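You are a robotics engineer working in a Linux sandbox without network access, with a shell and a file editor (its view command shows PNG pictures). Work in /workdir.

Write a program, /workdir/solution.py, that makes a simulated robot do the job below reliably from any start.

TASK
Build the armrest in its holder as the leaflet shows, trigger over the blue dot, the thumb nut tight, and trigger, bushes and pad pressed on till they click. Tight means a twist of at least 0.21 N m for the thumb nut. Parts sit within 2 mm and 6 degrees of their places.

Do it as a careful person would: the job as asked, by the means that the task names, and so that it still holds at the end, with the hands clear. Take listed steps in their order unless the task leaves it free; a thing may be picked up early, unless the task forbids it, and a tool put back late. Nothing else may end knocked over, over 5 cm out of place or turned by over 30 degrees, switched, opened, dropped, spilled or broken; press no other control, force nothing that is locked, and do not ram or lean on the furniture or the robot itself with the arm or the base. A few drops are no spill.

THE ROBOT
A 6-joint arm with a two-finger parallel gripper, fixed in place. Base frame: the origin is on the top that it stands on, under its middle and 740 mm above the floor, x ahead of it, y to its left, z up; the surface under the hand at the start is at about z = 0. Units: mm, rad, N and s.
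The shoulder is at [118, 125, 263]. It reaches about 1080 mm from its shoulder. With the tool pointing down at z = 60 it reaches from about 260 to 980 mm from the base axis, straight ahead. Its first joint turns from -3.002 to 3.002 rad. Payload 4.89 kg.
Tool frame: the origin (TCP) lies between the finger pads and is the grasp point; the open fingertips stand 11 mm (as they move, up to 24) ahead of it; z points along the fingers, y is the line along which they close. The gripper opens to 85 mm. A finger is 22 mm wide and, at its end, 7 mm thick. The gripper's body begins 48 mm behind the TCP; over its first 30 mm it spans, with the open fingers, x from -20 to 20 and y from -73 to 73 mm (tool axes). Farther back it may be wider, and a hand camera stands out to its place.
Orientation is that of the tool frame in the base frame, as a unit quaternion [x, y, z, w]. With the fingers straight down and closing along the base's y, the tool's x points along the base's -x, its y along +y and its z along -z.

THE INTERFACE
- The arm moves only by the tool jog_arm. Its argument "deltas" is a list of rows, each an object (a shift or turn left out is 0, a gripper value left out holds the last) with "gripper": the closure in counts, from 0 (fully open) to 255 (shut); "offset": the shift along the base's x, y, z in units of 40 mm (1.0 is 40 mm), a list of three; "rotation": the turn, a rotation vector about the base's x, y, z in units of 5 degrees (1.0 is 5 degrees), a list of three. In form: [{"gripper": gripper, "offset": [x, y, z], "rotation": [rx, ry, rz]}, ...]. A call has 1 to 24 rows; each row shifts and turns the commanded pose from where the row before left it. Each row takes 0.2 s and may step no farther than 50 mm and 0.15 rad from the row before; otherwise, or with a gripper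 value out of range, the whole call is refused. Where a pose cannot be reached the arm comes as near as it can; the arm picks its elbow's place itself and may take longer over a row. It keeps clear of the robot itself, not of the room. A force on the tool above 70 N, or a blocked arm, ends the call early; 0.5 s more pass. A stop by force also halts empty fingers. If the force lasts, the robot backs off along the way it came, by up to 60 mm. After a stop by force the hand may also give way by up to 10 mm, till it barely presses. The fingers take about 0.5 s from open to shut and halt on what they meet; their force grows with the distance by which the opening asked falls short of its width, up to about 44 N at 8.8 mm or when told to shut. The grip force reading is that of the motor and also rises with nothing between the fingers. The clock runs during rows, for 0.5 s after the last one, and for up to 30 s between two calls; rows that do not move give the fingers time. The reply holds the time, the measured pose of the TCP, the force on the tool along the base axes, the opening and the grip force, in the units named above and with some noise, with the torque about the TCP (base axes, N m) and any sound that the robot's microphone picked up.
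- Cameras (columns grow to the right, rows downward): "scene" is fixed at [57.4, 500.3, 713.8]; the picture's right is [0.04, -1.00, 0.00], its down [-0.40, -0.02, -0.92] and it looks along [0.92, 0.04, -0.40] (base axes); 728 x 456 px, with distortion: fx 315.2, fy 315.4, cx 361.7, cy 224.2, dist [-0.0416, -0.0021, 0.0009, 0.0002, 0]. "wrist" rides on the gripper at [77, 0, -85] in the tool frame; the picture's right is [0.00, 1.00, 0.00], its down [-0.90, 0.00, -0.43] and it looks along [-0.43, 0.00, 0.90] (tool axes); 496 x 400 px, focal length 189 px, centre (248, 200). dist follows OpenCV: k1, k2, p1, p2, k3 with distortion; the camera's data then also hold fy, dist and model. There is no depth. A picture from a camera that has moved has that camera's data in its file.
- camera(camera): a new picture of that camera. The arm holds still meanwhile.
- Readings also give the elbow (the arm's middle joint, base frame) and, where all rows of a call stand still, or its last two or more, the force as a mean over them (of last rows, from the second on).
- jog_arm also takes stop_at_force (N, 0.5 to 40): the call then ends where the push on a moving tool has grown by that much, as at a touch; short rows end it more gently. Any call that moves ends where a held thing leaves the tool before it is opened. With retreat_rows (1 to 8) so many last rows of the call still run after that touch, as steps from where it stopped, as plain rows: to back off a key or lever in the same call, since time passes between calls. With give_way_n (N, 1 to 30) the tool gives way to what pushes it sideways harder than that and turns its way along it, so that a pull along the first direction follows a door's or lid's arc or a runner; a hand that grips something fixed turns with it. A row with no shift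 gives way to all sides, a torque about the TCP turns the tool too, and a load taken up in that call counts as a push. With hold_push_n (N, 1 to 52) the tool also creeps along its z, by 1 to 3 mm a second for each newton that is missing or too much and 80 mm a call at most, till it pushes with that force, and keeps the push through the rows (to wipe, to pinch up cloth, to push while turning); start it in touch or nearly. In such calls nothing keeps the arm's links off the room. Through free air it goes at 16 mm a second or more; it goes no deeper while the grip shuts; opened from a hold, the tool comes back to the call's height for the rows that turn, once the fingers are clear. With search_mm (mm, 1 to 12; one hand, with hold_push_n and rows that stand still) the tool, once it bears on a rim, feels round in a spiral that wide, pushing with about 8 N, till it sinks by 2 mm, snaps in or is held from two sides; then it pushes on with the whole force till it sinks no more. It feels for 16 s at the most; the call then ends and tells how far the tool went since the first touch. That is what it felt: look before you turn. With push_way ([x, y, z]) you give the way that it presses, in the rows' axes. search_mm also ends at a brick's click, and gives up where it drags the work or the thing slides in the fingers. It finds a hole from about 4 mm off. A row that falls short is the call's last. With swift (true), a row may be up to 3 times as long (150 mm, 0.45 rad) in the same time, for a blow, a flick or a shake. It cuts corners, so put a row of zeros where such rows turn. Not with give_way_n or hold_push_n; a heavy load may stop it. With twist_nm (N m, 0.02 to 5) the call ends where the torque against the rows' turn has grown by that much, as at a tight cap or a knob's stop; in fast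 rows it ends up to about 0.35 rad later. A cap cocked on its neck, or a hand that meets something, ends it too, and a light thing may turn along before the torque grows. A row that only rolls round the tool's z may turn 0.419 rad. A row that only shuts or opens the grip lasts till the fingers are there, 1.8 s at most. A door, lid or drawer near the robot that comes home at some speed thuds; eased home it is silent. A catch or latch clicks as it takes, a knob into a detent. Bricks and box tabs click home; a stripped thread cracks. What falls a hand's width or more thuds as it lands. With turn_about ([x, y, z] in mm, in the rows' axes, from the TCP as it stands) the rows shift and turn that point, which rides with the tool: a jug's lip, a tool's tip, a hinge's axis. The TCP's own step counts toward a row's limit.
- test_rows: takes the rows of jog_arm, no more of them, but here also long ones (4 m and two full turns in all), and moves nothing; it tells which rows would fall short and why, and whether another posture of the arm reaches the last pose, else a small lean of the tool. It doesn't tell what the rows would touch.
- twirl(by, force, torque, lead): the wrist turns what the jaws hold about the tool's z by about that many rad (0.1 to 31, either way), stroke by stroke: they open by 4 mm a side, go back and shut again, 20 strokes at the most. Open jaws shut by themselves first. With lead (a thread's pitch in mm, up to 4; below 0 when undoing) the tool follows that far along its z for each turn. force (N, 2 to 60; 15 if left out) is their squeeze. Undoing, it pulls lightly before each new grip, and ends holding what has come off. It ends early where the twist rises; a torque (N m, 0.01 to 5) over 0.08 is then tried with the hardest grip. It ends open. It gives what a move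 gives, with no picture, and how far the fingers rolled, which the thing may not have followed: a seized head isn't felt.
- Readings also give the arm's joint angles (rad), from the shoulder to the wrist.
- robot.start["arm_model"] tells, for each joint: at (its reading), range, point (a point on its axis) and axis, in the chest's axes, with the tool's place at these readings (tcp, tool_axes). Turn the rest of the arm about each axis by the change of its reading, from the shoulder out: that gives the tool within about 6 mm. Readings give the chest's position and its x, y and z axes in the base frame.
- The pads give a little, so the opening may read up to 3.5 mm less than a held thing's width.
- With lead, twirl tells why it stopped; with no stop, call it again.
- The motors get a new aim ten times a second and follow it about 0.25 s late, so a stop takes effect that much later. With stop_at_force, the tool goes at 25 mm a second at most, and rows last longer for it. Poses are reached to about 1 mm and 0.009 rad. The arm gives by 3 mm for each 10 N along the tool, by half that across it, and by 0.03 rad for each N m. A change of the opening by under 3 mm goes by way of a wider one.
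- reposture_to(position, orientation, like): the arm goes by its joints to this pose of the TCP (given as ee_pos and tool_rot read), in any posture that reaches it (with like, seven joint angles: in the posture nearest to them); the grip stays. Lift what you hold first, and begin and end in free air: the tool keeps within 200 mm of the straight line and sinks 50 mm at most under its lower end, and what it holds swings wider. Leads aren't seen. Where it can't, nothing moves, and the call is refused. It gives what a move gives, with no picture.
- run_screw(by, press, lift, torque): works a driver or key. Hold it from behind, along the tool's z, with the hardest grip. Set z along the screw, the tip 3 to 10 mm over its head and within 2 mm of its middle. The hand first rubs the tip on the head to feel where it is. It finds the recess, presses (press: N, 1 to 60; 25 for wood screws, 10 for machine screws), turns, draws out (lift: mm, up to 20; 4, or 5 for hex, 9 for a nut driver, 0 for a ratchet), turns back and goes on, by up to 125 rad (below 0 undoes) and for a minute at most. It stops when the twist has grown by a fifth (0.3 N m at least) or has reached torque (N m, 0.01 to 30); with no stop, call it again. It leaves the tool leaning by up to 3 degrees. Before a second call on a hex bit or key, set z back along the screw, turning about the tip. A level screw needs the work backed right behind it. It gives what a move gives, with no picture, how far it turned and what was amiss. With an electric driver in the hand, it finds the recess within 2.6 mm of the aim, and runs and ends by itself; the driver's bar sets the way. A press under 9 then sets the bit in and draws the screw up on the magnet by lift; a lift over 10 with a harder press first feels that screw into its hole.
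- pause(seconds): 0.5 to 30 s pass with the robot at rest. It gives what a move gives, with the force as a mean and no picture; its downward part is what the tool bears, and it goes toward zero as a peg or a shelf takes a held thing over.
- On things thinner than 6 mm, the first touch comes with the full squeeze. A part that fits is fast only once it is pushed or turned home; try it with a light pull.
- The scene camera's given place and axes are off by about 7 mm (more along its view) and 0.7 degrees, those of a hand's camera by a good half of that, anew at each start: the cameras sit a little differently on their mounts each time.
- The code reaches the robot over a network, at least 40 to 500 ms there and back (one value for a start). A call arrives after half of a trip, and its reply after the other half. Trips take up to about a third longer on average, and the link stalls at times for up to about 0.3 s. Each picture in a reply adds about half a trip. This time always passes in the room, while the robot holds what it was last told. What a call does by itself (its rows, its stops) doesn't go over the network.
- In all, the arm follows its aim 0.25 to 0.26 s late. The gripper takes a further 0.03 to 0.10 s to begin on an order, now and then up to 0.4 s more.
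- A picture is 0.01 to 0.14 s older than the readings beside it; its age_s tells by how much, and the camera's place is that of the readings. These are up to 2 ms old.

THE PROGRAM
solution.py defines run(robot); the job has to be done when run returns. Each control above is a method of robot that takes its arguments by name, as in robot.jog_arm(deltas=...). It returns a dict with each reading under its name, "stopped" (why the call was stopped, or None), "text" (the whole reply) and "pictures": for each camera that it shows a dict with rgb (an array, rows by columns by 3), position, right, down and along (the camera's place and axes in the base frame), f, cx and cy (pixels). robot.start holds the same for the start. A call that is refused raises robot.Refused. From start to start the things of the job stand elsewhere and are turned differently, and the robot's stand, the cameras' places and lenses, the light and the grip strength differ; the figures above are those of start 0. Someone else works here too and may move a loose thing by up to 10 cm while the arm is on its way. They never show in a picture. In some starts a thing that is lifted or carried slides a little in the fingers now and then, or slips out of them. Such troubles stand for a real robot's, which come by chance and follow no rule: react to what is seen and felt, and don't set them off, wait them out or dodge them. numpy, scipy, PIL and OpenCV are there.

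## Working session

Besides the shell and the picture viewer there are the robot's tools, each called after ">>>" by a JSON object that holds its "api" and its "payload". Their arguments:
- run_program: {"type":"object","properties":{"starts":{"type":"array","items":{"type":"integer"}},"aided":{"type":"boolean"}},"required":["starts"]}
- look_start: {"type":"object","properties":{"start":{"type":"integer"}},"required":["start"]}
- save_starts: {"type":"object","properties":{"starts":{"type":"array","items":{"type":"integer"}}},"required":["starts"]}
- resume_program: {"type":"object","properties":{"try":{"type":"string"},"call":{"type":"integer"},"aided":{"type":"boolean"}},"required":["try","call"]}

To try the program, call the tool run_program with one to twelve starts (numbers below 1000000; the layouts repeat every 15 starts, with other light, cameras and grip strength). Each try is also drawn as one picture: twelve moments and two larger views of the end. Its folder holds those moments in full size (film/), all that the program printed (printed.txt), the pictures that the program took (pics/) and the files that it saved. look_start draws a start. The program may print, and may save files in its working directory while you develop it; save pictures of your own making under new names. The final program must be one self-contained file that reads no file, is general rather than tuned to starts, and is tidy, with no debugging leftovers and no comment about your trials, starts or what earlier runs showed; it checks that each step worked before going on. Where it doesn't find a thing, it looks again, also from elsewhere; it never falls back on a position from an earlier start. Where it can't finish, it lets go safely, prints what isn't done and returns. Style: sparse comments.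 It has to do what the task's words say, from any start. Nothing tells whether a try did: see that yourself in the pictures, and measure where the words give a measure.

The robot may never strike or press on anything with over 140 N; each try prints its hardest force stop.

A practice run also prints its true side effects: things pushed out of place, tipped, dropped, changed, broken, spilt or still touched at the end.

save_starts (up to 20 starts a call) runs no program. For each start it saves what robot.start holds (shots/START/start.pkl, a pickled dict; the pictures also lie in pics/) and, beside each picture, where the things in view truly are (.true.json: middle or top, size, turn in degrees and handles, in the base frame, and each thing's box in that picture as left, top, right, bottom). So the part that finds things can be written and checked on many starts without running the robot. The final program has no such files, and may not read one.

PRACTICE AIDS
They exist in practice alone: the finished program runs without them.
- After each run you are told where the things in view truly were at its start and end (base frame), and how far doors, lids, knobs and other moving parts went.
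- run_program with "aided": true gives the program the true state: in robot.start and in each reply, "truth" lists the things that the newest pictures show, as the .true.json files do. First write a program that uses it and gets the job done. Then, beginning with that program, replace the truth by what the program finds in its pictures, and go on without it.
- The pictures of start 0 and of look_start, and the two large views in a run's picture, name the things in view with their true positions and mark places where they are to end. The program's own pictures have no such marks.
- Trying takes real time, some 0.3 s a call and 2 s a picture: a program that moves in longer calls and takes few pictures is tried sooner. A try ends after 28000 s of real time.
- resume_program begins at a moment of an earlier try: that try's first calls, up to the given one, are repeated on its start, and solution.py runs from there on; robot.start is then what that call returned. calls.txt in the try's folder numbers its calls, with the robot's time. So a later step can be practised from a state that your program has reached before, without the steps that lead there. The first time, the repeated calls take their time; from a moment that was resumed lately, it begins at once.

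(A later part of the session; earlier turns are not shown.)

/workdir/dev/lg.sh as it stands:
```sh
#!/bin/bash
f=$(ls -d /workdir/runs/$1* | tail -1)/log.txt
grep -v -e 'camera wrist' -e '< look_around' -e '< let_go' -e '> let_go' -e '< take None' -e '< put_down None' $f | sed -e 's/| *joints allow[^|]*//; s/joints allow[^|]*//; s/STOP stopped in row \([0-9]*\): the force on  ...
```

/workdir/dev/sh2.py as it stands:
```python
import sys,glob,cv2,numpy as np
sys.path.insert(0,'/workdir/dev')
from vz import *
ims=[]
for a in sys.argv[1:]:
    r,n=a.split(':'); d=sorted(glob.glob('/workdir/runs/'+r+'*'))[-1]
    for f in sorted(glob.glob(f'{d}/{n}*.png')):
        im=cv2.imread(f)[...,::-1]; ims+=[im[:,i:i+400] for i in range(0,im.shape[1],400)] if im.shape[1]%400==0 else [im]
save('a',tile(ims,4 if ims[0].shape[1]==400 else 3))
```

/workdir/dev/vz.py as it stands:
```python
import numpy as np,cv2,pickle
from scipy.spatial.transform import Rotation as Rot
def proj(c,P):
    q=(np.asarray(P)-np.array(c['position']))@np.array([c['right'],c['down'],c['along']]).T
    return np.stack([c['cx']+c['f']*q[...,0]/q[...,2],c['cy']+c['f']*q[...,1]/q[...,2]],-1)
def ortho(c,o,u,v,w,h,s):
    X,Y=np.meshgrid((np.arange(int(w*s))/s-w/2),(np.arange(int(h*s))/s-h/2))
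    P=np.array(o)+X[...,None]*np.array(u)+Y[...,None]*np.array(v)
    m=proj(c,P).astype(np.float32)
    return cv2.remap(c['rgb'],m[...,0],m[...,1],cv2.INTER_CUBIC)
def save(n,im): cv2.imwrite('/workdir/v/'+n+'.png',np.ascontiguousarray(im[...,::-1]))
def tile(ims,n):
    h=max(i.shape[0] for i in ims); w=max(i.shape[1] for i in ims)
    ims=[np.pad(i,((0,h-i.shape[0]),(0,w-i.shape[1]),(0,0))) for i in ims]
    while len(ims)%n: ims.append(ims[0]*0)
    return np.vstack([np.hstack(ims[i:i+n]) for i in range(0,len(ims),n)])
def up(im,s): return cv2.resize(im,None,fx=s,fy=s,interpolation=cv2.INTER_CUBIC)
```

```bash
cd /workdir; dev/lg.sh 029_start49 170 | awk '/checkpoint washer/{f=1} f' | grep -v '^#.*g0 -> ' | head -120
```

```text
==== checkpoint washer after call 315 cpu 86
> try_step seat(washer,0)
> study <washer [613.09,-249.17,23.8] yaw47.0>
< recognise True <washer [614.12,-247.01,23.8] yaw54.7> support 0.67
< study [2] cpu1
< plan_build Plan(c1.4 w24 pt[0,0,1.25] tcp[0,0,22] lean0/0 open42.0/42.0 goal[755.42,-389.03,157.5] up[0,-0.2]+ yaw-44.4) 
> take <washer [614.12,-247.01,23.8] yaw54.7> Plan(c1.4 w24 pt[0,0,1.25] tcp[0,0,22] lean0/0 open42.0/42.0 goal[755.42,-389.03,157.5] up[0,-0.2]+ yaw-44.4) [2]
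#321 1r d=[0,0,0] g129 -> t626.5 p[613.6,-247.6,81.3] F[-0.3,-1.3,0] w42.0 
#323 2r d=[0.8,1.2,-5.4] g129 -> t628.3 p[615.1,-246.5,75.2] F[0,-1.4,-0.1] w42.0 
#324 6r d=[-0.7,0.1,-27.3] g129 {'saf': 6} -> t630.3 p[614.8,-245.6,48.6] F[-0.3,0.3,-0.7] w42.0 
#325 2r d=[-0.4,-0.8,-2.7] g129 -> t631.5 p[614.8,-245.9,45.3] F[-0.5,-0.3,0.4] w42.0 
#326 1r d=[-0.2,-0.3,0.3] g129 -> t632.6 p[615.1,-246.7,46.3] F[0.6,-0.1,0.2] w42.0 
#327 1r d=[-0.2,0.1,-0.1] g129 -> t633.6 p[614.6,-246.9,46.3] F[-0.1,-0.4,0.7] w42.0 
#328 1r d=[0,0,0] g255 -> t634.9 p[614.8,-246.8,46.1] F[-1.3,0,-0.1] w22.9 gf33.6 
#329 2r d=[0,0,0] g255 -> t636.1 p[614.8,-246.8,46.1] F[-0.1,0.1,0.4] w22.9 gf34.1 
> comes_free 25.00
#330 4r d=[0,0,25] g255 {'saf': 20} -> t638.0 p[613.4,-246.2,70.8] F[-0.2,0.5,0.5] w22.9 gf33.7 
< comes_free True 
> insert seat(washer,0)
#331 11r d=[142.7,-142.6,145.2] g255 -> t641.0 p[755.6,-389.5,215.8] F[0.1,-0.1,0.1] w22.9 gf34.1 
< check_load View held [2.13,-0.06,35.94] up[-47.3,0]- yaw180.0 nominal [0,0,22] up[0,0]- yaw180.0 support 0.54
#333 11r d=[-20.1,21,-0.1] g255 -> t645.0 p[738.2,-367.2,217.7] F[1,0,-0.7] w22.9 gf34.0 
< check_load View held [2.1,-0.06,35.92] up[-47.4,0]- yaw180.0 nominal [0,0,22] up[0,0]- yaw180.0 support 0.20
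< follow None <sleeve [755.93,-389.02,56.5] up[0.1,-0.3]+ yaw-44.9>
#335 3r d=[-1.9,-1.6,-18.1] g255 -> t647.3 p[736,-368.9,200] F[0,-0.4,-0.3] w22.9 gf34.1 
< check_load View held [2.1,-0.06,35.92] up[-47.4,0]- yaw180.0 nominal [0,0,22] up[0,0]- yaw180.0 support 0.15
< follow None <sleeve [756.14,-389.42,56.36] up[0,-0.1]+ yaw-45.1>
#337 2r d=[0.4,0.2,-4.6] g255 -> t649.3 p[736,-369,194] F[0.6,0.2,-0.1] w22.9 gf33.6 
#338 1r d=[0.2,0.1,0.7] g255 -> t650.4 p[735.9,-369,194.1] F[1,0.7,0.3] w22.9 gf33.6 
#339 1r d=[0.2,0.1,0.4] g255 -> t651.4 p[735.9,-369,195.1] F[-0.2,-0.4,-0.6] w22.9 gf33.9 
> feel_in seat(washer,0) 3.00
< height 18.87 
#340 4r d=[0,0,-15.9] g255 {'saf': 4} -> t653.0 p[735.9,-369.1,178] F[0.8,-0.1,0] w22.9 gf33.8 
< height 1.77 
< height 1.77 
< feel_in True 
< insert None cpu1
#341 1r d=[0,0,0] g129 -> t654.2 p[736,-369,178] F[0.9,0,0.2] w41.9 
#342 3r d=[-20.5,20.5,19.6] g129 -> t655.6 p[715.3,-348.3,197.7] F[-0.1,0.6,0.2] w41.9 
> sits <washer [755.88,-389.9,156.12] up[-0.4,-0.1]+ yaw-45.0> seat(washer,0)
< follow None <sleeve [755.24,-388.84,56.36] up[0.1,-0.2]+ yaw-44.5>
< sits False <washer [755.56,-389.34,154.23] up[0.2,-0.2]+ yaw-44.5> off[0.2,-0.2,-0.1] support 0.19
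< try_step None cpu2
> try_step seat(washer,0)
> undone <washer [755.56,-389.34,154.23] up[0.2,-0.2]+ yaw-44.5> seat(washer,0)
< undone False 
> study <washer [755.56,-389.34,154.23] up[0.2,-0.2]+ yaw-44.5>
< recognise True <washer [823.88,-456.03,146.95] up[-24.8,25]- yaw116.9> support 0.63 cpu3
< recognise False <washer [823.88,-456.03,146.95] up[-24.8,25]- yaw116.9> support 0.11 cpu4
> lose <washer [823.88,-456.03,146.95] up[-24.8,25]- yaw116.9> [823.3,-455.5,145.9]
< lose None 
! study SETBACK the washer is not where it was
! try_step SETBACK the washer is not where it was
> recover 
< recover None 
> try_step seat(washer,0)
> seek washer
< recognise False <washer [552.58,-511.91,11.8] yaw21.6> support 0.35 cpu3
< recognise False <washer [814.15,-435.73,148.7] up[10.7,-18.9]+ yaw46.5> support 0.26 cpu4
< recognise False <washer [553.24,-513.07,11.8] yaw53.1> support 0.42 cpu3
< recognise False <washer [852.77,-389.56,-0.2] yaw139.3> support 0.31 cpu4
< recognise True <washer [812.18,-398.41,3.08] up[-15.6,-15.2]+ yaw25.2> support 0.54 cpu3
< seek <washer [812.18,-398.41,3.08] up[-15.6,-15.2]+ yaw25.2> cpu43
> undone <washer [812.18,-398.41,3.08] up[-15.6,-15.2]+ yaw25.2> seat(washer,0)
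> sits <swivel plate [755.05,-388.76,147.98] up[-0.3,-0.4]+ yaw-45.0> seat(swivel plate,0)
< follow None <sleeve [756.14,-388.34,56.32] up[-0.1,-0.1]+ yaw-44.9>
< sits True <swivel plate [755.25,-388.65,148.38] up[-0.5,-0.6]+ yaw-45.0> off[-0.8,-0.3,1.1] support 0.69
< undone False 
> study <washer [812.18,-398.41,3.08] up[-15.6,-15.2]+ yaw25.2>
< recognise True <washer [819.97,-393.58,5.65] up[-30.7,-31.2]+ yaw3.8> support 0.55 cpu3
< study [2] cpu3
< plan_build None 
> set_aside <washer [819.97,-393.58,5.65] up[-30.7,-31.2]+ yaw3.8> [2]
< plan_aside None 
> clear_way <washer [819.97,-393.58,5.65] up[-30.7,-31.2]+ yaw3.8> [819.3,-394.3,6.5] function 0
< plan_aside None 
< plan_aside None 
< clear_way False 
> push <washer [819.97,-393.58,5.65] up[-30.7,-31.2]+ yaw3.8> None
< push False 
> clear_way <washer [819.97,-393.58,5.65] up[-30.7,-31.2]+ yaw3.8> [819.3,-394.3,6.5] function 0
< clear_way False 
> push <washer [819.97,-393.58,5.65] up[-30.7,-31.2]+ yaw3.8> None
< push False 
< set_aside False cpu1
! try_step SETBACK the hand cannot get at the washer
> recover 
< recover None 
> try_step seat(washer,0)
> study <washer [819.97,-393.58,5.65] up[-30.7,-31.2]+ yaw3.8>
< recognise False <washer [819.97,-393.58,5.65] up[-30.7,-31.2]+ yaw3.8> support 0.26 cpu3
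> lose <washer [819.97,-393.58,5.65] up[-30.7,-31.2]+ yaw3.8> [819.3,-394.3,6.5]
< lose None 
! study SETBACK the washer is not where it was
! try_step SETBACK the washer is not where it was
> recover 
< recover None 
> try_step seat(washer,0)
> seek washer
< recognise False <washer [533.81,283.95,3.59] up[-4.9,7.1]+ yaw-136.2> support 0.00
< recognise True <washer [857.85,-390.71,-0.2] yaw-118.1> support 0.60 cpu3
< seek <washer [857.85,-390.71,-0.2] yaw-118.1> cpu9
> study <washer [857.85,-390.71,-0.2] yaw-118.1>
< recognise False <washer [857.85,-390.71,-0.2] yaw-118.1> support 0.51 cpu3
> lose <washer [857.85,-390.71,-0.2] yaw-118.1> [857.9,-390.7,1.1]
< lose None 
! study SETBACK the washer is not where it was
! try_step SETBACK the washer is not where it was
> recover 
< recover None 
> try_step seat(washer,0)
> seek washer
< recognise True <washer [810.22,-397.08,2.94] up[-12.9,-15.2]+ yaw21.6> support 0.55 cpu4
< seek <washer [810.22,-397.08,2.94] up[-12.9,-15.2]+ yaw21.6> cpu6
> study <washer [810.22,-397.08,2.94] up[-12.9,-15.2]+ yaw21.6>
< recognise False <washer [810.22,-397.08,2.94] up[-12.9,-15.2]+ yaw21.6> support 0.42 cpu4
> lose <washer [810.22,-397.08,2.94] up[-12.9,-15.2]+ yaw21.6> [809.9,-397.4,4.2]
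< lose None 
! study SETBACK the washer is not where it was
! try_step SETBACK the washer is not where it was
```

```bash
cd /workdir; ls runs/029_start49/o3[12345]*; python3 dev/sh2.py 029_start49:o332 029_start49:o334 029_start49:o336 029_start49:o34 029_start49:o35
```

```text
runs/029_start49/o314_sits.png
runs/029_start49/o319_recog.png
runs/029_start49/o332_load.png
runs/029_start49/o334_load.png
runs/029_start49/o336_load.png
runs/029_start49/o347_sits.png
runs/029_start49/o351_recog.png
runs/029_start49/o355_recog.png
```

View /workdir/v/a.png

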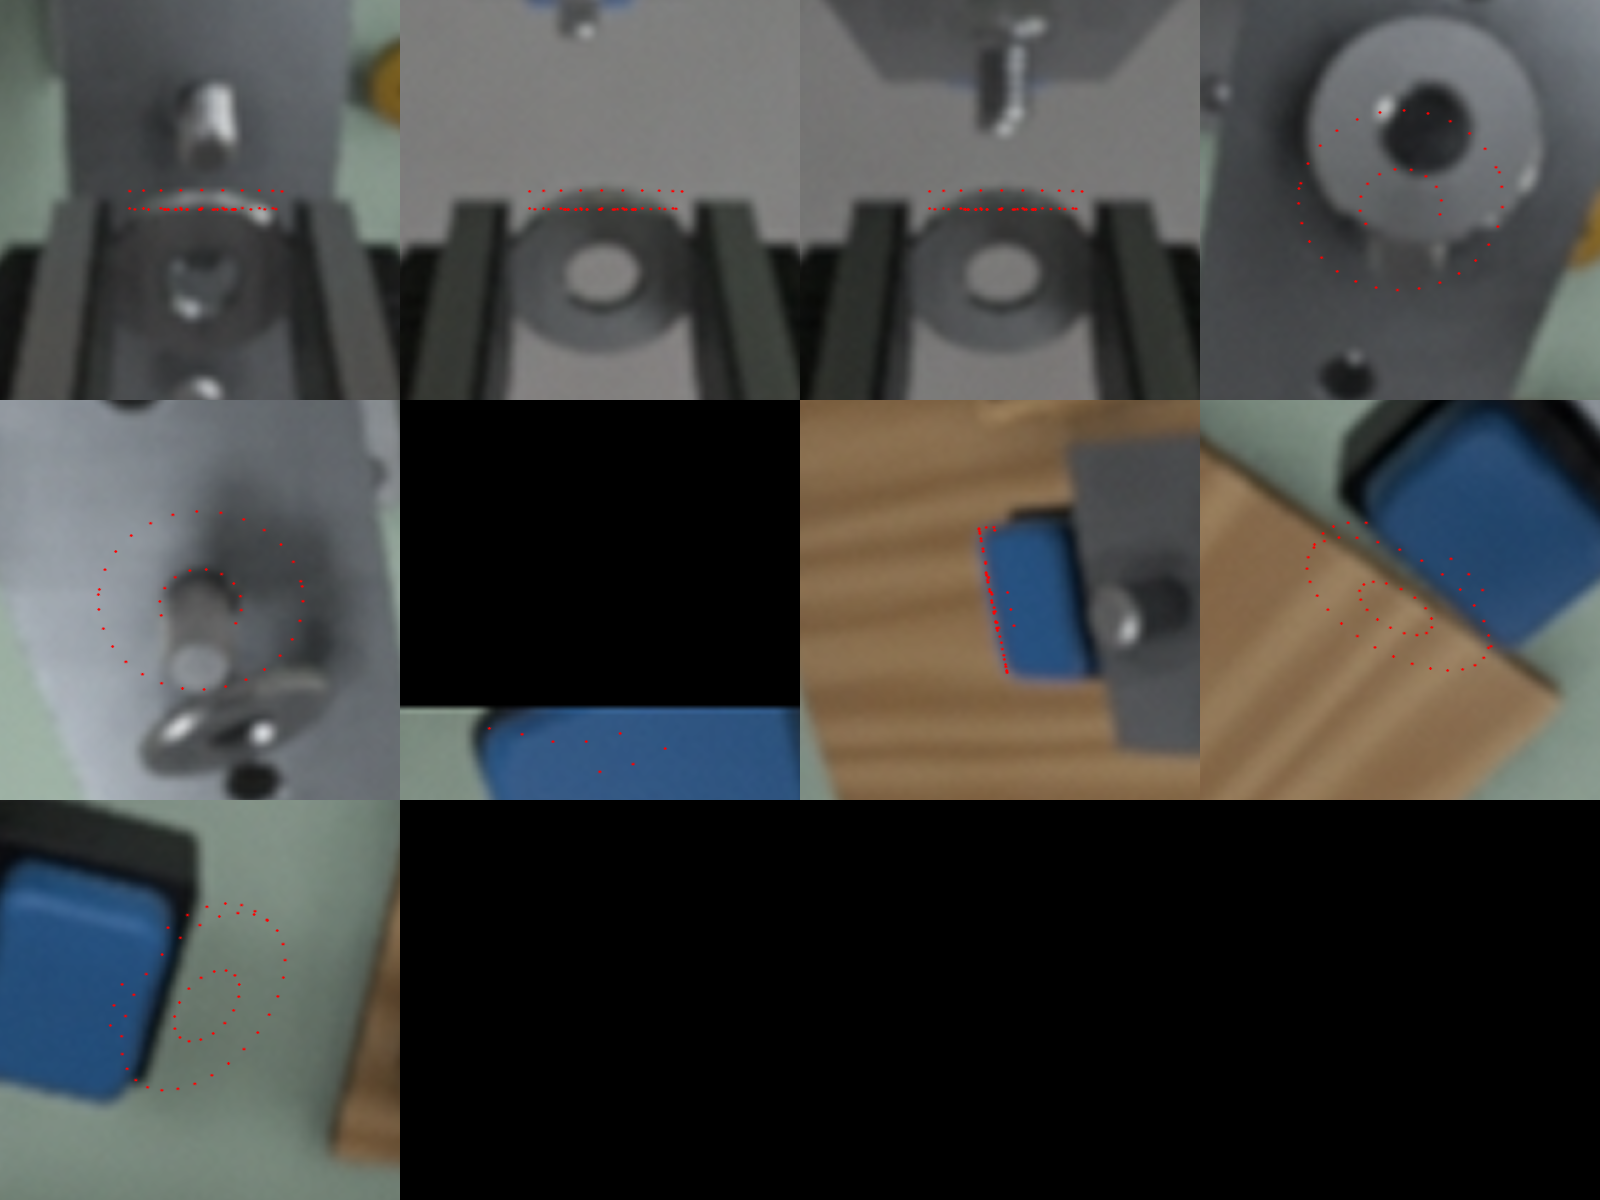

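```bash
cd /workdir; dev/lg.sh 029_start58 190 | grep -v '^#' | awk '/checkpoint sleeve/{f=1} f' | grep -v -e '< height' -e '< follow' -e 'comes_free' -e '< study' -e '< lose' -e 'recover' -e '< plan_aside Plan' -e '< plan_build Plan'| cut -c1-175 | head -230
```

```text
==== checkpoint sleeve after call 108 cpu 69
> try_step seat(sleeve,0)
> clear_site 
< clear_site None cpu1
> study <sleeve [1126.33,113.1,12] yaw101.9>
< recognise True <sleeve [1125.98,112.97,12] yaw101.8> support 0.69 cpu2
< plan_build None 
> set_aside <sleeve [1125.98,112.97,12] yaw101.8> [2]
> take <sleeve [1125.98,112.97,12] yaw101.8> Plan(c9.3 w8 pt[0,0,102] tcp[0,12.8,114.8] lean45/45 open26.0/26.0 goal[732.25,491.61,0.5] yaw60.0) [2]
> put_down [732.25,491.61,0.5] yaw60.0
< check_load View held [72.04,-0.03,89.96] up[-40.5,0.1]- yaw90.1 nominal [72.12,0,90.2] up[-40.5,0]- yaw90.0 support 0.75
< set_aside True cpu1
< try_step None cpu4
> try_step seat(sleeve,0)
> clear_site 
< plan_aside None cpu4
< plan_aside None cpu2
> set_aside <swivel plate [905.24,50.35,1.75] up[28.2,-4.4]+ yaw82.2>
> study <swivel plate [905.24,50.35,1.75] up[28.2,-4.4]+ yaw82.2>
< recognise True <swivel plate [911.65,48.98,-0.2] yaw82.5> support 0.61 cpu1
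> take <swivel plate [911.65,48.98,-0.2] yaw82.5> Plan(c0.4 w44 pt[0,0,3.5] tcp[0,0,22.7] lean0/0 open62.0/62.0 goal[348.01,311.79,0.3] yaw0.0) [2]
> put_down [348.01,311.79,0.3] yaw0.0
> lose <swivel plate [578.22,300.4,113.39] up[-0.3,0.1]+ yaw-32.9> [578.2,300.4,122.3]
! put_down SETBACK the swivel plate slipped out of the fingers
! set_aside SETBACK the swivel plate slipped out of the fingers
! clear_site SETBACK the swivel plate slipped out of the fingers
! try_step SETBACK the swivel plate slipped out of the fingers
> try_step seat(sleeve,0)
> seek swivel plate
< recognise True <swivel plate [603.34,306.44,-0.2] yaw145.1> support 0.69 cpu1
< seek <swivel plate [603.34,306.44,-0.2] yaw145.1> cpu3
> clear_site 
< clear_site None cpu1
> study <sleeve [731.21,499.46,-0.51] up[0.7,-1.7]+ yaw57.5>
< recognise True <sleeve [732.98,490.92,0] yaw60.2> support 0.71 cpu1
> take <sleeve [732.98,490.92,0] yaw60.2> Plan(c0.9 w44 pt[25,0,80] tcp[25,0,91.7] lean0/0 open62.0/62.0 goal[860.53,260.4,57] yaw0.2) [2]
> insert seat(sleeve,0)
> lose <sleeve [838.8,310.05,159.57] up[0.2,0]+ yaw12.4> [862,315.1,215.2]
! insert SETBACK the sleeve slipped out of the fingers
! try_step SETBACK the sleeve slipped out of the fingers
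> try_step seat(sleeve,0)
> seek sleeve
< recognise True <sleeve [803.37,556.74,16.61] up[21.4,53]+ yaw-22.0> support 0.63 cpu1
< seek <sleeve [803.37,556.74,16.61] up[21.4,53]+ yaw-22.0> cpu3
> clear_site 
< clear_site None cpu2
> undone <sleeve [803.37,556.74,16.61] up[21.4,53]+ yaw-22.0> seat(sleeve,0)
> sits <column [860.36,260.43,8.32] up[0.1,-0.2]+ yaw0.2> seat(column,0)
< sits True <column [860.15,259.98,8.07] up[0.1,0]+ yaw1.1> off[-0.3,-0.4,0.1] support 0.53
< undone False 
> study <sleeve [803.37,556.74,16.61] up[21.4,53]+ yaw-22.0>
< recognise True <sleeve [803.35,556.73,16.61] up[21.4,53]+ yaw-22.0> support 0.62 cpu3
< plan_build None 
> set_aside <sleeve [803.35,556.73,16.61] up[21.4,53]+ yaw-22.0> [2]
> take <sleeve [803.35,556.73,16.61] up[21.4,53]+ yaw-22.0> Plan(c18.7 w59 pt[0,0,45] tcp[0,-10.6,42.2] lean19/19 open77.0/77.0 goal[309.47,275.88,17.11] up[36.7,43.8]+ yaw-40
> put_down [309.47,275.88,17.11] up[36.7,43.8]+ yaw-40.0
< check_load View held [44.67,0.07,1.84] up[-55.2,-0.1]+ yaw-89.9 nominal [43.47,0,-0.7] up[-55.3,0]+ yaw-90.0 support 0.44
< set_aside True cpu4
< try_step None cpu12
> try_step seat(sleeve,0)
> clear_site 
< clear_site None cpu1
> study <sleeve [309.67,275.65,17.41] up[36.6,43.9]+ yaw-39.9>
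< recognise True <sleeve [308.35,273.68,16.61] up[36.4,44.1]+ yaw-39.6> support 0.69 cpu1
< plan_build None 
> clear_way <sleeve [308.35,273.68,16.61] up[36.4,44.1]+ yaw-39.6> [860.5,260.4,57] function
< plan_build None 
< plan_build None 
< clear_way False 
> set_aside <sleeve [308.35,273.68,16.61] up[36.4,44.1]+ yaw-39.6> [2]
> take <sleeve [308.35,273.68,16.61] up[36.4,44.1]+ yaw-39.6> Plan(c8.9 w59 pt[0,0,45] tcp[0,-16.4,54.5] lean26/60 open77.0/77.0 goal[730.54,501.33,0.5] yaw-40.0) [2]
> put_down [730.54,501.33,0.5] yaw-40.0
< check_load View held [42,0.09,40.62] up[-50.9,-0.1]- yaw-89.9 nominal [38.97,0,41.44] up[-49.6,0]- yaw-90.0 support 0.56
< set_aside True cpu1
< try_step None cpu4
> try_step seat(sleeve,0)
> clear_site 
< clear_site None cpu1
> study <sleeve [731.56,501.28,-0.3] up[-0.1,-0.2]+ yaw-40.2>
< recognise True <sleeve [695.75,447.96,16.61] up[16.4,54.8]+ yaw-16.6> support 0.73 cpu1
< recognise True <sleeve [695.85,447.65,16.61] up[16.2,54.8]+ yaw-16.5> support 0.79 cpu1
< plan_build None 
> clear_way <sleeve [695.85,447.65,16.61] up[16.2,54.8]+ yaw-16.5> [860.5,260.4,57] function
< plan_build None 
< plan_build None 
< clear_way False 
> set_aside <sleeve [695.85,447.65,16.61] up[16.2,54.8]+ yaw-16.5> [2]
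> take <sleeve [695.85,447.65,16.61] up[16.2,54.8]+ yaw-16.5> Plan(c10.1 w59 pt[0,0,45] tcp[0,-18.3,49.9] lean11/75 open77.0/77.0 goal[341.57,311.79,0.5] yaw0.0) [2]
> put_down [341.57,311.79,0.5] yaw0.0
< check_load View held [-43.51,-0.04,30.02] up[55.5,0.1]- yaw90.0 nominal [-43.47,0,30.59] up[55.3,0]- yaw90.0 support 0.74
< set_aside True cpu1
< try_step None cpu6
> try_step seat(sleeve,0)
> clear_site 
< clear_site None cpu1
> study <sleeve [341.64,311.35,0.1] up[-0.2,0.1]+ yaw-0.3>
< recognise True <sleeve [340.44,311.17,0] yaw-0.5> support 0.69 cpu1
> take <sleeve [340.44,311.17,0] yaw-0.5> Plan(c0.9 w44 pt[25,0,80] tcp[25,0,91.7] lean0/0 open62.0/62.0 goal[860.53,260.4,57] yaw0.2) [2]
> insert seat(sleeve,0)
< check_load View held [25.41,0.02,91.76] up[-0.2,0]- yaw180.0 nominal [25,0,91.74] up[0,0]- yaw180.0 support 0.82
< check_load View held [25.39,0.04,91.8] up[-0.2,0]- yaw180.0 nominal [25,0,91.74] up[0,0]- yaw180.0 support 0.81
> feel_in seat(sleeve,0) 0.00
< feel_in True 
< insert None 
> sits <sleeve [860.82,260.2,56.83] up[-0.1,0.3]+ yaw0.1> seat(sleeve,0)
< sits True <sleeve [860.65,260.66,56.52] up[0.1,-0.2]+ yaw0.1> off[0.2,0,-0.5] support 0.76
< try_step None cpu4
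==== checkpoint trigger after call 296 cpu 113
> try_step seat(trigger,80.0)
> study <trigger [449.37,229.68,-0.3] yaw32.5>
< recognise True <trigger [449.03,230.06,-0.3] yaw31.2> support 0.66 cpu1
> take <trigger [449.03,230.06,-0.3] yaw31.2> Plan(c2.8 w24 pt[0,0,39] tcp[-5.9,0,61] lean15/15 open42.0/42.0 goal[940.72,260.65,109.42] up[0.1,-0.2]+ yaw0.1) [2]
> insert seat(trigger,80.0)
< check_load View held [10.97,0,60.72] up[-15.8,0]- yaw180.0 nominal [10.09,0,60.42] up[-14.8,0]- yaw180.0 support 0.63
< check_load View held [10.95,-0.01,60.74] up[-15.9,0]- yaw180.0 nominal [10.09,0,60.42] up[-14.8,0]- yaw180.0 support 0.66
> feel_in seat(trigger,80.0) -0.00
< feel_in True 
< insert None 
> press_home seat(trigger,80.0)
< press_home True 
> sits <trigger [943.18,260.85,107.95] up[0.4,0]+ yaw0.0> seat(trigger,80.0)
< sits True <trigger [940.3,260.17,109.74] up[-0.8,1.1]+ yaw0.4> off[0,-0.3,-0.2] support 0.69
< try_step None cpu2
==== checkpoint ball plunger after call 332 cpu 114
> try_step seat(ball plunger,-28.0)
> study <ball plunger [626.49,78.85,11.7] yaw67.0>
< recognise True <ball plunger [622.69,75.99,11.7] yaw-65.1> support 0.61 cpu1
> take <ball plunger [622.69,75.99,11.7] yaw-65.1> Plan(c0.9 w12 pt[0,0,8] tcp[0,0,28.6] lean0/0 open30.0/30.0 goal[831.96,260.57,139.9] up[-0.2,-0.1]+ yaw15.2) [2]
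> insert seat(ball plunger,-28.0)
< check_load View held [-0.03,-0.01,28.51] up[-0.2,0]- yaw180.0 nominal [0,0,28.6] up[0,0]- yaw180.0 support 0.37
< check_load View held [-0.1,-0.01,28.48] up[-0.1,0]- yaw180.0 nominal [0,0,28.6] up[0,0]- yaw180.0 support 0.39
> feel_in seat(ball plunger,-28.0) 5.00
< feel_in True 
< insert None 
> sits <ball plunger [832.43,260.49,140.72] up[0.1,0.4]+ yaw14.9> seat(ball plunger,-28.0)
< sits True <ball plunger [832.01,260.49,134.73] up[0,-0.1]+ yaw0.1> off[-0.3,0.1,-0.2] support 0.56
< try_step None cpu5
==== checkpoint ball plunger after call 363 cpu 119
> try_step seat(ball plunger,28.0)
> study <ball plunger [547.35,74.84,11.7] yaw5.8>
< recognise True <ball plunger [543.5,69.87,11.7] yaw-65.7> support 0.64 cpu1
> take <ball plunger [543.5,69.87,11.7] yaw-65.7> Plan(c2.3 w12 pt[0,0,8] tcp[7.5,0,28.6] lean0/0 open30.0/30.0 goal[888.27,260.56,139.91] up[0,-0.1]+ yaw15.2) [2]
> insert seat(ball plunger,28.0)
< check_load View held [8.1,0.01,24.06] up[-0.2,0]- yaw180.0 nominal [7.5,0,28.6] up[0,0]- yaw180.0 support 0.43
< check_load View held [8.11,0.01,24.05] up[-0.4,0]- yaw180.0 nominal [7.5,0,28.6] up[0,0]- yaw180.0 support 0.40
> feel_in seat(ball plunger,28.0) 5.00
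< feel_in False 
< check_load View held [8.15,0,24.07] up[-0.5,0]- yaw180.0 nominal [7.5,0,28.6] up[0,0]- yaw180.0 support 0.44
< check_load View held [8.19,0,24.08] up[-0.7,0]- yaw180.0 nominal [7.5,0,28.6] up[0,0]- yaw180.0 support 0.39
> feel_in seat(ball plunger,28.0) 5.00
< feel_in False 
< check_load View held [8.23,-0.01,24.09] up[-0.9,0]- yaw180.0 nominal [7.5,0,28.6] up[0,0]- yaw180.0 support 0.45
< check_load View held [8.26,-0.02,24.09] up[-1.1,0]- yaw180.0 nominal [7.5,0,28.6] up[0,0]- yaw180.0 support 0.39
> feel_in seat(ball plunger,28.0) 5.00
< feel_in False 
! insert SETBACK the ball plunger does not go into its place
! try_step SETBACK the ball plunger does not go into its place
> put_down [318.01,311.37,2.7] yaw30.0
< check_load View held [8.2,-0.02,24.01] up[-1.4,0]- yaw180.0 nominal [7.5,0,28.6] up[0,0]- yaw180.0 support 0.32
> try_step seat(ball plunger,28.0)
> undone <ball plunger [317.75,310.77,4] up[0.5,0]+ yaw29.7> seat(ball plunger,28.0)
> sits <ball plunger [831.44,260.61,134.63] up[0,0.1]+ yaw0.1> seat(ball plunger,-28.0)
< sits True <ball plunger [832.12,260.52,135.2] up[-0.2,-0.2]+ yaw0.2> off[-0.3,0.1,0.5] support 0.65
< undone False 
> study <ball plunger [317.75,310.77,4] up[0.5,0]+ yaw29.7>
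< recognise True <ball plunger [319.41,311.73,-0.3] yaw29.4> support 0.69 cpu1
> take <ball plunger [319.41,311.73,-0.3] yaw29.4> Plan(c0.6 w12 pt[0,0,8] tcp[0,0,28.6] lean0/0 open30.0/30.0 goal[888.38,260.65,139.76] up[-0.1,-0.1]+ yaw0.2) [2]
> insert seat(ball plunger,28.0)
< check_load View held [1.48,0,28.39] up[-14.4,0]- yaw180.0 nominal [0,0,28.6] up[0,0]- yaw180.0 support 0.48
< check_load View held [1.49,0,28.4] up[-14.5,0]- yaw180.0 nominal [0,0,28.6] up[0,0]- yaw180.0 support 0.40
< check_load View held [1.54,0,28.43] up[-14.5,0]- yaw180.0 nominal [0,0,28.6] up[0,0]- yaw180.0 support 0.51
> feel_in seat(ball plunger,28.0) 5.00
< feel_in False 
< check_load View held [1.52,0,28.42] up[-14.6,0]- yaw180.0 nominal [0,0,28.6] up[0,0]- yaw180.0 support 0.38
< check_load View held [1.58,0,28.45] up[-14.6,0]- yaw180.0 nominal [0,0,28.6] up[0,0]- yaw180.0 support 0.51
> feel_in seat(ball plunger,28.0) 5.00
< feel_in False 
< check_load View held [1.51,0,28.39] up[-14.7,0]- yaw180.0 nominal [0,0,28.6] up[0,0]- yaw180.0 support 0.42
< check_load View held [1.6,0,28.45] up[-14.7,0]- yaw180.0 nominal [0,0,28.6] up[0,0]- yaw180.0 support 0.51
> feel_in seat(ball plunger,28.0) 5.00
< feel_in False 
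! insert SETBACK the ball plunger does not go into its place
! try_step SETBACK the ball plunger does not go into its place
> put_down [318.01,311.37,0.2] yaw30.0
< check_load View held [1.53,-0.01,28.4] up[-14.8,0]- yaw180.0 nominal [0,0,28.6] up[0,0]- yaw180.0 support 0.52
> try_step seat(ball plunger,28.0)
> undone <ball plunger [318.82,312.17,0.61] up[0,0.2]+ yaw29.8> seat(ball plunger,28.0)
> sits <ball plunger [831.49,260.49,135.38] up[0.1,-0.7]+ yaw-0.6> seat(ball plunger,-28.0)
< sits True <ball plunger [832.71,260.46,134.95] up[0,-0.2]+ yaw-0.4> off[0.1,0.1,0.1] support 0.55
< undone False 
> study <ball plunger [318.82,312.17,0.61] up[0,0.2]+ yaw29.8>
< recognise False <ball plunger [318.82,312.17,0.61] up[0,0.2]+ yaw29.8> support 0.00 cpu3
> lose <ball plunger [318.82,312.17,0.61] up[0,0.2]+ yaw29.8> [318.8,312.2,8.3]
! study SETBACK the ball plunger is not where it was
! try_step SETBACK the ball plunger is not where it was
> try_step seat(ball plunger,28.0)
> seek ball plunger
< recognise True <ball plunger [245.06,314.41,-0.3] yaw-103.4> support 0.72 cpu1
< seek <ball plunger [245.06,314.41,-0.3] yaw-103.4> cpu3
> study <ball plunger [245.06,314.41,-0.3] yaw-103.4>
< recognise True <ball plunger [245.26,314.67,-0.3] yaw-71.9> support 0.72 cpu1
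> take <ball plunger [245.26,314.67,-0.3] yaw-71.9> Plan(c0.6 w12 pt[0,0,8] tcp[0,0,28.6] lean0/0 open30.0/30.0 goal[888.61,259.85,139.77] up[0.1,-0.2]+ yaw14.5) [2]
> insert seat(ball plunger,28.0)
< check_load View held [0.64,0.01,28.53] up[0.3,0]- yaw-180.0 nominal [0,0,28.6] up[0,0]- yaw180.0 support 0.41
< check_load View held [0.64,0.01,28.55] up[0.5,0]- yaw-180.0 nominal [0,0,28.6] up[0,0]- yaw180.0 support 0.38
> feel_in seat(ball plunger,28.0) 5.00
< feel_in True 
< insert None 
> sits <ball plunger [888.77,259.29,139.6] up[-0.1,-0.1]+ yaw14.5> seat(ball plunger,28.0)
< sits True <ball plunger [888.28,260.26,135.22] up[-0.2,-0.4]+ yaw-0.7> off[0.2,0.4,0.3] support 0.61
< try_step None cpu4
==== checkpoint glide ring after call 551 cpu 133
> try_step seat(glide ring,0)
> study <glide ring [493.19,207.94,24.02] up[-1,0.5]+ yaw16.7>
< recognise True <glide ring [492.29,208.17,23.8] yaw14.2> support 0.66 cpu1
> take <glide ring [492.29,208.17,23.8] yaw14.2> Plan(c1.0 w36 pt[0,0,2] tcp[0,0,15.8] lean0/0 open54.0/54.0 goal[860.06,260.03,151.58] up[0,-0.3]+ yaw14.5) [2]
> insert seat(glide ring,0)
< check_load View held [0.02,-0.01,15.25] up[0.6,0]- yaw180.0 nominal [0,0,15.77] up[0,0]- yaw180.0 support 0.51
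< check_load View held [-0.06,-0.04,15.17] up[1,0]- yaw180.0 nominal [0,0,15.77] up[0,0]- yaw180.0 support 0.55
> feel_in seat(glide ring,0) 8.00
< feel_in True 
< insert None 
> sits <glide ring [860.56,260.42,151.89] up[0.4,-0.2]+ yaw14.2> seat(glide ring,0)
< sits True <glide ring [860.39,260.81,144.36] up[-1.3,0.2]+ yaw-0.0> off[-0.1,0.7,1] support 0.58
< try_step None cpu2
==== checkpoint swivel plate after call 582 cpu 134
> try_step seat(swivel plate,0)
> clear_site 
< clear_site None cpu1
> study <swivel plate [603.34,306.44,-0.2] yaw145.1>
```

```bash
cd /workdir; dev/lg.sh 029_start58 190 | awk '/checkpoint arm pad/{f=1} f' | grep -v -e '^#.*g0 -> .*w85' -e '< height' -e '< follow' -e 'comes_free' -e '< study' -e '< lose' -e 'recover' -e '< plan_aside Plan' -e '< plan_build Plan'| cut -c1-175 | head -100; grep -n 'force on the tool\|STOP' runs/029_start58/log.txt | grep -v 'changed' | cut -c1-260
```

```text
==== checkpoint arm pad after call 778 cpu 150
> try_step seat(arm pad,0)
> study <arm pad [497.21,435.49,0] yaw0.4>
< recognise True <arm pad [497.06,434.91,0] yaw0.2> support 0.82 cpu1
> take <arm pad [497.06,434.91,0] yaw0.2> Plan(c0.2 w56 pt[0,0,14] tcp[0,0,24.6] lean0/0 open74.0/74.0 goal[860.87,259.86,155.26] up[0,-0.5]+ yaw0.5) [2]
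#784 1r d=[0,0,0] g33 -> t1493.5 p[495.8,434.8,59] F[-0.7,-0.1,-0.4] w73.9 
#786 2r d=[0.5,0.1,-4.3] g33 -> t1494.7 p[496.8,435.1,54.5] F[0.3,0.8,0.3] w73.9 
#787 6r d=[-0.5,-0.2,-27.8] g33 {'saf': 6} -> t1496.5 p[495.9,435.1,27.2] F[-1.4,0,-0.4] w73.9 
#788 2r d=[0.4,-0.2,-2.5] g33 -> t1497.5 p[495.8,435,24.4] F[0.5,0.9,0] w73.9 
#789 1r d=[0.3,0,0.1] g33 -> t1498.3 p[496.7,434.6,24.8] F[0,0.3,0.3] w73.9 
#790 1r d=[-0.1,0.1,0] g33 -> t1499.1 p[496.4,434.6,24.6] F[-0.9,-0.4,0.3] w73.9 
#791 1r d=[0,0,0] g255 -> t1500.6 p[496.3,434.6,24.9] F[0.4,-1.2,3.8] w56.2 gf27.4 
#792 2r d=[0,0,0] g255 -> t1501.6 p[496.3,434.6,25] F[0.4,-0.2,-0.4] w56.2 gf27.6 
#793 4r d=[0,0,25] g255 {'saf': 20} -> t1503.2 p[496.2,434.7,49.6] F[0.2,-0.3,-0.9] w56.2 gf27.3 
> insert seat(arm pad,0)
#794 16r d=[364.1,-174.9,171] g255 -> t1507.8 p[861.5,261.1,220] F[0.4,0.2,-0.4] w0.1 gf22.6 STOP stopped in row 16: the held thing left the tool; the commanded pose is | hear
> lose <arm pad [862.01,261.15,195.33] up[0.1,-0.5]+ yaw0.8> [862,261,209.8]
! insert SETBACK the arm pad slipped out of the fingers
! try_step SETBACK the arm pad slipped out of the fingers
> try_step seat(arm pad,0)
> seek arm pad
#795 1r d=[0,0,5.1] g255 -> t1508.6 p[861.4,261.4,224.6] F[0.6,-0.3,0.3] w0.1 gf22.9 
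< recognise True <arm pad [801.51,317.16,12] yaw25.3> support 0.66 cpu1
< seek <arm pad [801.51,317.16,12] yaw25.3> cpu3
> undone <arm pad [801.51,317.16,12] yaw25.3> seat(arm pad,0)
< undone False 
> study <arm pad [801.51,317.16,12] yaw25.3>
< recognise True <arm pad [799.87,321.29,34.18] up[7.3,-16.1]- yaw25.2> support 0.67 cpu3
< plan_build None 
> set_aside <arm pad [799.87,321.29,34.18] up[7.3,-16.1]- yaw25.2> [2]
> take <arm pad [799.87,321.29,34.18] up[7.3,-16.1]- yaw25.2> Plan(c13.9 w56 pt[0,0,14] tcp[-11.7,0,2.3] lean47/65 open74.0/74.0 goal[496.74,403.86,102.98] up[50.6,-18.4]+ yaw
#813 1r d=[0,0,0] g33 -> t1550.7 p[763.8,311.8,56.4] F[0.1,0.9,-0.5] w74.4 
#815 2r d=[2.9,0.9,-3.9] g33 -> t1551.8 p[766.3,313.4,52.7] F[0.3,0.1,-0.1] w74.4 
#816 6r d=[20.8,2.1,-19.1] g33 {'saf': 6} -> t1553.7 p[788.3,315.7,33.4] F[-0.5,0.2,-0.1] w74.4 
#817 2r d=[0.3,0.1,-1.2] g33 -> t1554.7 p[788,315.7,32.6] F[-0.6,0.3,-0.5] w74.4 
#818 1r d=[0.3,0,-0.2] g33 -> t1555.5 p[788.1,315.7,32.6] F[-0.4,-0.7,0.2] w74.4 
#819 1r d=[0.2,0,-0.1] g33 -> t1556.3 p[788,315.7,32.6] F[0.1,-0.5,0.5] w74.4 
#820 1r d=[0,0,0] g255 -> t1557.8 p[788.2,315.7,32.9] F[0.3,0.1,0.1] w57.3 gf27.9 
#821 2r d=[0,0,0] g255 -> t1558.8 p[788.2,315.7,32.9] F[-0.5,0.1,0] w57.3 gf27.4 
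#822 4r d=[0,0,25] g255 {'saf': 20} -> t1560.4 p[788.3,315.6,57] F[0.3,-0.1,-0.6] w57.3 gf27.4 
> put_down [496.74,403.86,102.98] up[50.6,-18.4]+ yaw-20.0
#823 23r d=[-294.5,89.3,83.3] g255 -> t1571.4 p[494.4,404,139.9] F[0.3,0.5,-2] w57.3 gf27.8 
< check_load View held [9.88,-0.17,7.58] up[-40.8,0.2]+ yaw-0.0 nominal [9.9,0,6.7] up[-40.5,0]+ yaw0.0 support 0.61
#825 2r d=[-0.7,1.1,-12.6] g255 -> t1572.7 p[494,405.6,126.5] F[-0.1,-0.4,-1.6] w57.3 gf27.7 
#826 5r d=[0,0,-15] g255 {'saf': 4} -> t1574.4 p[492.8,405.6,115.9] F[-0.4,0.4,0.9] w57.3 gf27.9 STOPF5| 
#827 1r d=[0,0,0] g33 -> t1575.4 p[492.4,405.8,116.3] F[-1.3,-0.4,1.8] w74.4 
#828 3r d=[-29.7,11,14.9] g33 -> t1576.6 p[463.4,417,130.6] F[1.2,0.5,-0.9] w74.4 
< set_aside True cpu9
< try_step None cpu16
> try_step seat(arm pad,0)
> undone <arm pad [429.93,428.35,-0.2] yaw-20.2> seat(arm pad,0)
< undone False 
> study <arm pad [429.93,428.35,-0.2] yaw-20.2>
< recognise False <arm pad [429.93,428.35,-0.2] yaw-20.2> support 0.00 cpu1
> lose <arm pad [429.93,428.35,-0.2] yaw-20.2> [429.9,428.4,14.3]
! study SETBACK the arm pad is not where it was
! try_step SETBACK the arm pad is not where it was
> try_step seat(arm pad,0)
> seek arm pad
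< recognise True <arm pad [438.35,285.13,29.22] up[-1.8,2.3]- yaw25.5> support 0.57 cpu1
< seek <arm pad [438.35,285.13,29.22] up[-1.8,2.3]- yaw25.5> cpu3
> undone <arm pad [438.35,285.13,29.22] up[-1.8,2.3]- yaw25.5> seat(arm pad,0)
< undone False 
> study <arm pad [438.35,285.13,29.22] up[-1.8,2.3]- yaw25.5>
< recognise True <arm pad [438.13,286.45,27.73] up[1.2,-3.5]- yaw25.6> support 0.71 cpu1
< plan_build None 
> set_aside <arm pad [438.13,286.45,27.73] up[1.2,-3.5]- yaw25.6> [2]
> take <arm pad [438.13,286.45,27.73] up[1.2,-3.5]- yaw25.6> Plan(c14.4 w56 pt[0,0,14] tcp[-11.7,0,2.3] lean46/65 open67.0/74.0 goal[496.74,403.86,102.98] up[53.8,0]+ yaw0.0) 
#852 1r d=[0,0,0] g55 -> t1619.2 p[469.9,302.8,49.7] F[-1,-0.2,-0.3] w67.1 | stops so far: 1,the hardest at 80 N
#854 2r d=[-3.1,-1,-3.1] g55 -> t1620.4 p[466.6,301.9,46.6] F[0.5,0.3,-0.1] w67.1 | stops so far: 1,the hardest at 80 N
#855 6r d=[-17.2,-9.9,-19.6] g55 {'saf': 6} -> t1622.2 p[449.3,292.8,27.3] F[0.3,0.7,-0.2] w67.1 | stops so far: 1,the hardest at 80 N
#856 2r d=[-1.2,-1.5,-1.7] g55 -> t1623.2 p[447.9,291.4,25.4] F[-0.2,0.4,0.2] w67.1 | stops so far: 1,the hardest at 80 N
#857 1r d=[0.1,0,0.1] g55 -> t1624.0 p[447.9,291.4,25.5] F[0.3,0,0.2] w67.1 | stops so far: 1,the hardest at 80 N
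#858 1r d=[0.1,0,0] g55 -> t1624.9 p[447.8,291.2,25.3] F[-0.6,0.3,-0.4] w67.1 | stops so far: 1,the hardest at 80 N
#859 1r d=[0,0,0] g255 -> t1626.4 p[448.1,291.4,25.4] F[0,-0.2,0.7] w56.0 gf27.8 | stops so far: 1,the hardest at 80 N
#860 2r d=[0,0,0] g255 -> t1627.4 p[448.1,291.4,25.4] F[0.1,-0.4,0.6] w56.0 gf28.4 | stops so far: 1,the hardest at 80 N
#861 4r d=[0,0,25] g255 {'saf': 20} -> t1629.0 p[448.4,291.7,50.4] F[-0.3,-0.1,-2.2] w56.0 gf27.1 | stops so far: 1,the hardest at 80 N
> put_down [496.74,403.86,102.98] up[53.8,0]+ yaw0.0
#862 24r d=[48.7,114.8,163.4] g255 -> t1634.6 p[496.2,405.8,214.6] F[0.3,0.4,-1.6] w56.0 gf27.6 | stops so far: 1,the hardest at 80 N
#863 2r d=[-2.5,-2.5,-74.1] g255 -> t1635.6 p[494.9,402.6,140.9] F[-0.7,0.2,-2.7] w56.0 gf28.0 | stops so far: 1,the hardest at 80 N
< check_load View held [9.87,-0.12,6.21] up[-40.2,0.1]+ yaw-0.2 nominal [9.9,0,6.7] up[-40.5,0]+ yaw0.0 support 0.62
#865 2r d=[-0.4,1.5,-14.2] g255 -> t1636.8 p[494.4,404.6,125.8] F[-0.1,0,-1.7] w56.0 gf27.8 | stops so far: 1,the hardest at 80 N
#866 5r d=[0,0,-15] g255 {'saf': 4} -> t1638.5 p[494.4,404.3,115.6] F[0.1,0.4,0.7] w56.0 gf27.6 STOPF5| stops so far: 1,the hardest at 80 N
#867 1r d=[0,0,0] g33 -> t1639.5 p[494.3,404.4,115.5] F[0.3,0.5,-0.7] w74.9 | stops so far: 1,the hardest at 80 N
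#868 3r d=[-31.8,0.2,14.6] g33 -> t1640.7 p[462.7,405.9,129.9] F[-0.4,0,-0.3] w74.9 | stops so far: 1,the hardest at 80 N
< set_aside True cpu3
< try_step None cpu7
> try_step seat(arm pad,0)
> undone <arm pad [425.72,404.22,-0.15] yaw-0.2> seat(arm pad,0)
< undone False 
> study <arm pad [425.72,404.22,-0.15] yaw-0.2>
< recognise False <arm pad [425.72,404.22,-0.15] yaw-0.2> support 0.01 cpu1
> lose <arm pad [425.72,404.22,-0.15] yaw-0.2> [425.7,404.2,14.4]
! study SETBACK the arm pad is not where it was
! try_step SETBACK the arm pad is not where it was
> try_step seat(arm pad,0)
> seek arm pad
< recognise True <arm pad [625.62,305.45,34.4] up[-1.1,-5.7]- yaw-44.5> support 0.67 cpu1
< seek <arm pad [625.62,305.45,34.4] up[-1.1,-5.7]- yaw-44.5> cpu4
> undone <arm pad [625.62,305.45,34.4] up[-1.1,-5.7]- yaw-44.5> seat(arm pad,0)
289:#148  22r d=[-563.8, 262.6, -0.1] g255  -> t295.2 p[577.6, 300.5, 135.8] F[0.8, -0.5, -0.7] w0.0 gf23.3 STOP stopped in row 15: the held thing left the tool; the commanded pose is | heard: thud
352:#177  13r d=[141.1, -251.7, 127.6] g255  -> t346.4 p[863.4, 315.7, 251.2] F[0.2, -0.2, -1.5] w0.1 gf22.9 STOP stopped in row 13: the held thing left the tool; the commanded pose is | heard: thud
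668:#320  2r d=[0.0, 0.0, 0.0] g255 {'hold_push_n': 12, 'search_mm': 3, 'push_way': [0, 0, -1]} -> t592.3 p[935.5, 261.0, 170.2] F[-0.9, -0.3, 0.5] w24.0 gf27.6 STOP stopped in row 2: it sank and bears again, or is held from two sides;  | mean force: [0.91, -0
1369:#670 twirl  {'by': 18, 'force': 15, 'torque': 0.3, 'lead': 1.25} -> t1324.4 p[860.5, 259.6, 185.0] F[0.5, 0.4, 0.4] w41.2 gf0.0 STOP the twist at the wrist rose to the torque asked for | mean force: [-0.02, -0.36, 0.15] | fingers rolled: 4.014 | strokes: 
1410:#693  8r d=[76.7, 78.7, 166.3] g255  -> t1355.2 p[769.8, 213.5, 220.3] F[0.1, 0.2, 0.9] w0.0 gf22.6 STOP stopped in row 8: the held thing left the tool; the commanded pose is  | 
1547:#766  2r d=[0.0, 0.0, 0.0] g255 {'hold_push_n': 20, 'search_mm': 3, 'push_way': [0, 0, -1]} -> t1466.7 p[911.5, 260.1, 181.6] F[-0.8, 0.7, 1.6] w30.1 gf27.7 STOP stopped in row 2: it sank and bears again, or is held from two sides;  | mean force: [1.09, 0
1599:#794  16r d=[364.1, -174.9, 171.0] g255  -> t1507.8 p[861.5, 261.1, 220.0] F[0.4, 0.2, -0.4] w0.1 gf22.6 STOP stopped in row 16: the held thing left the tool; the commanded pose is | heard: thud
1673:#832  13r d=[18.5, -45.5, -26.2] g0  -> t1581.5 p[437.7, 418.1, 119.4] F[-1.2, 0.2, -0.1] w85.5 gf0.1 STOP stopped in row 4: the force on the tool passed its limit at 80 N (the  | stops so far: 1, the hardest at 80 N
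1751:#872  12r d=[46.1, -6.6, -26.1] g0  -> t1645.8 p[449.5, 413.6, 123.2] F[-0.8, 1.0, -1.2] w85.2 gf0.0 STOP stopped in row 4: the force on the tool passed its limit at 89 N (the  | stops so far: 2, the hardest at 89 N
1832:#915  13r d=[46.0, -7.0, -25.7] g0  -> t1720.4 p[450.3, 417.6, 123.7] F[-0.2, 0.2, -0.1] w85.2 gf0.1 STOP stopped in row 5: the force on the tool passed its limit at 88 N (the  | stops so far: 3, the hardest at 89 N
1910:#955  13r d=[45.4, -6.6, -26.2] g0  -> t1787.5 p[406.7, 427.5, 122.0] F[0.5, 0.1, -0.6] w84.9 gf0.0 STOP stopped in row 4: the force on the tool passed its limit at 78 N (the  | stops so far: 4, the hardest at 89 N
```

```bash
cd /workdir; ls runs/029_start58/o*_load.png | awk -F/ '{print $3}' | tr '\n' ' '
```

```text
o071_load.png o094_load.png o096_load.png o127_load.png o209_load.png o231_load.png o258_load.png o281_load.png o283_load.png o313_load.png o315_load.png o349_load.png o351_load.png o380_load.png o382_load.png o389_load.png o391_load.png o398_load.png o400_load.png o408_load.png o434_load.png o436_load.png o438_load.png o456_load.png o458_load.png o476_load.png o478_load.png o495_load.png o537_load.png o539_load.png o568_load.png o570_load.png o599_load.png o601_load.png o630_load.png o632_load.png o661_load.png o663_load.png o724_load.png o726_load.png o759_load.png o761_load.png o824_load.png o864_load.png o907_load.png o947_load.png 
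```

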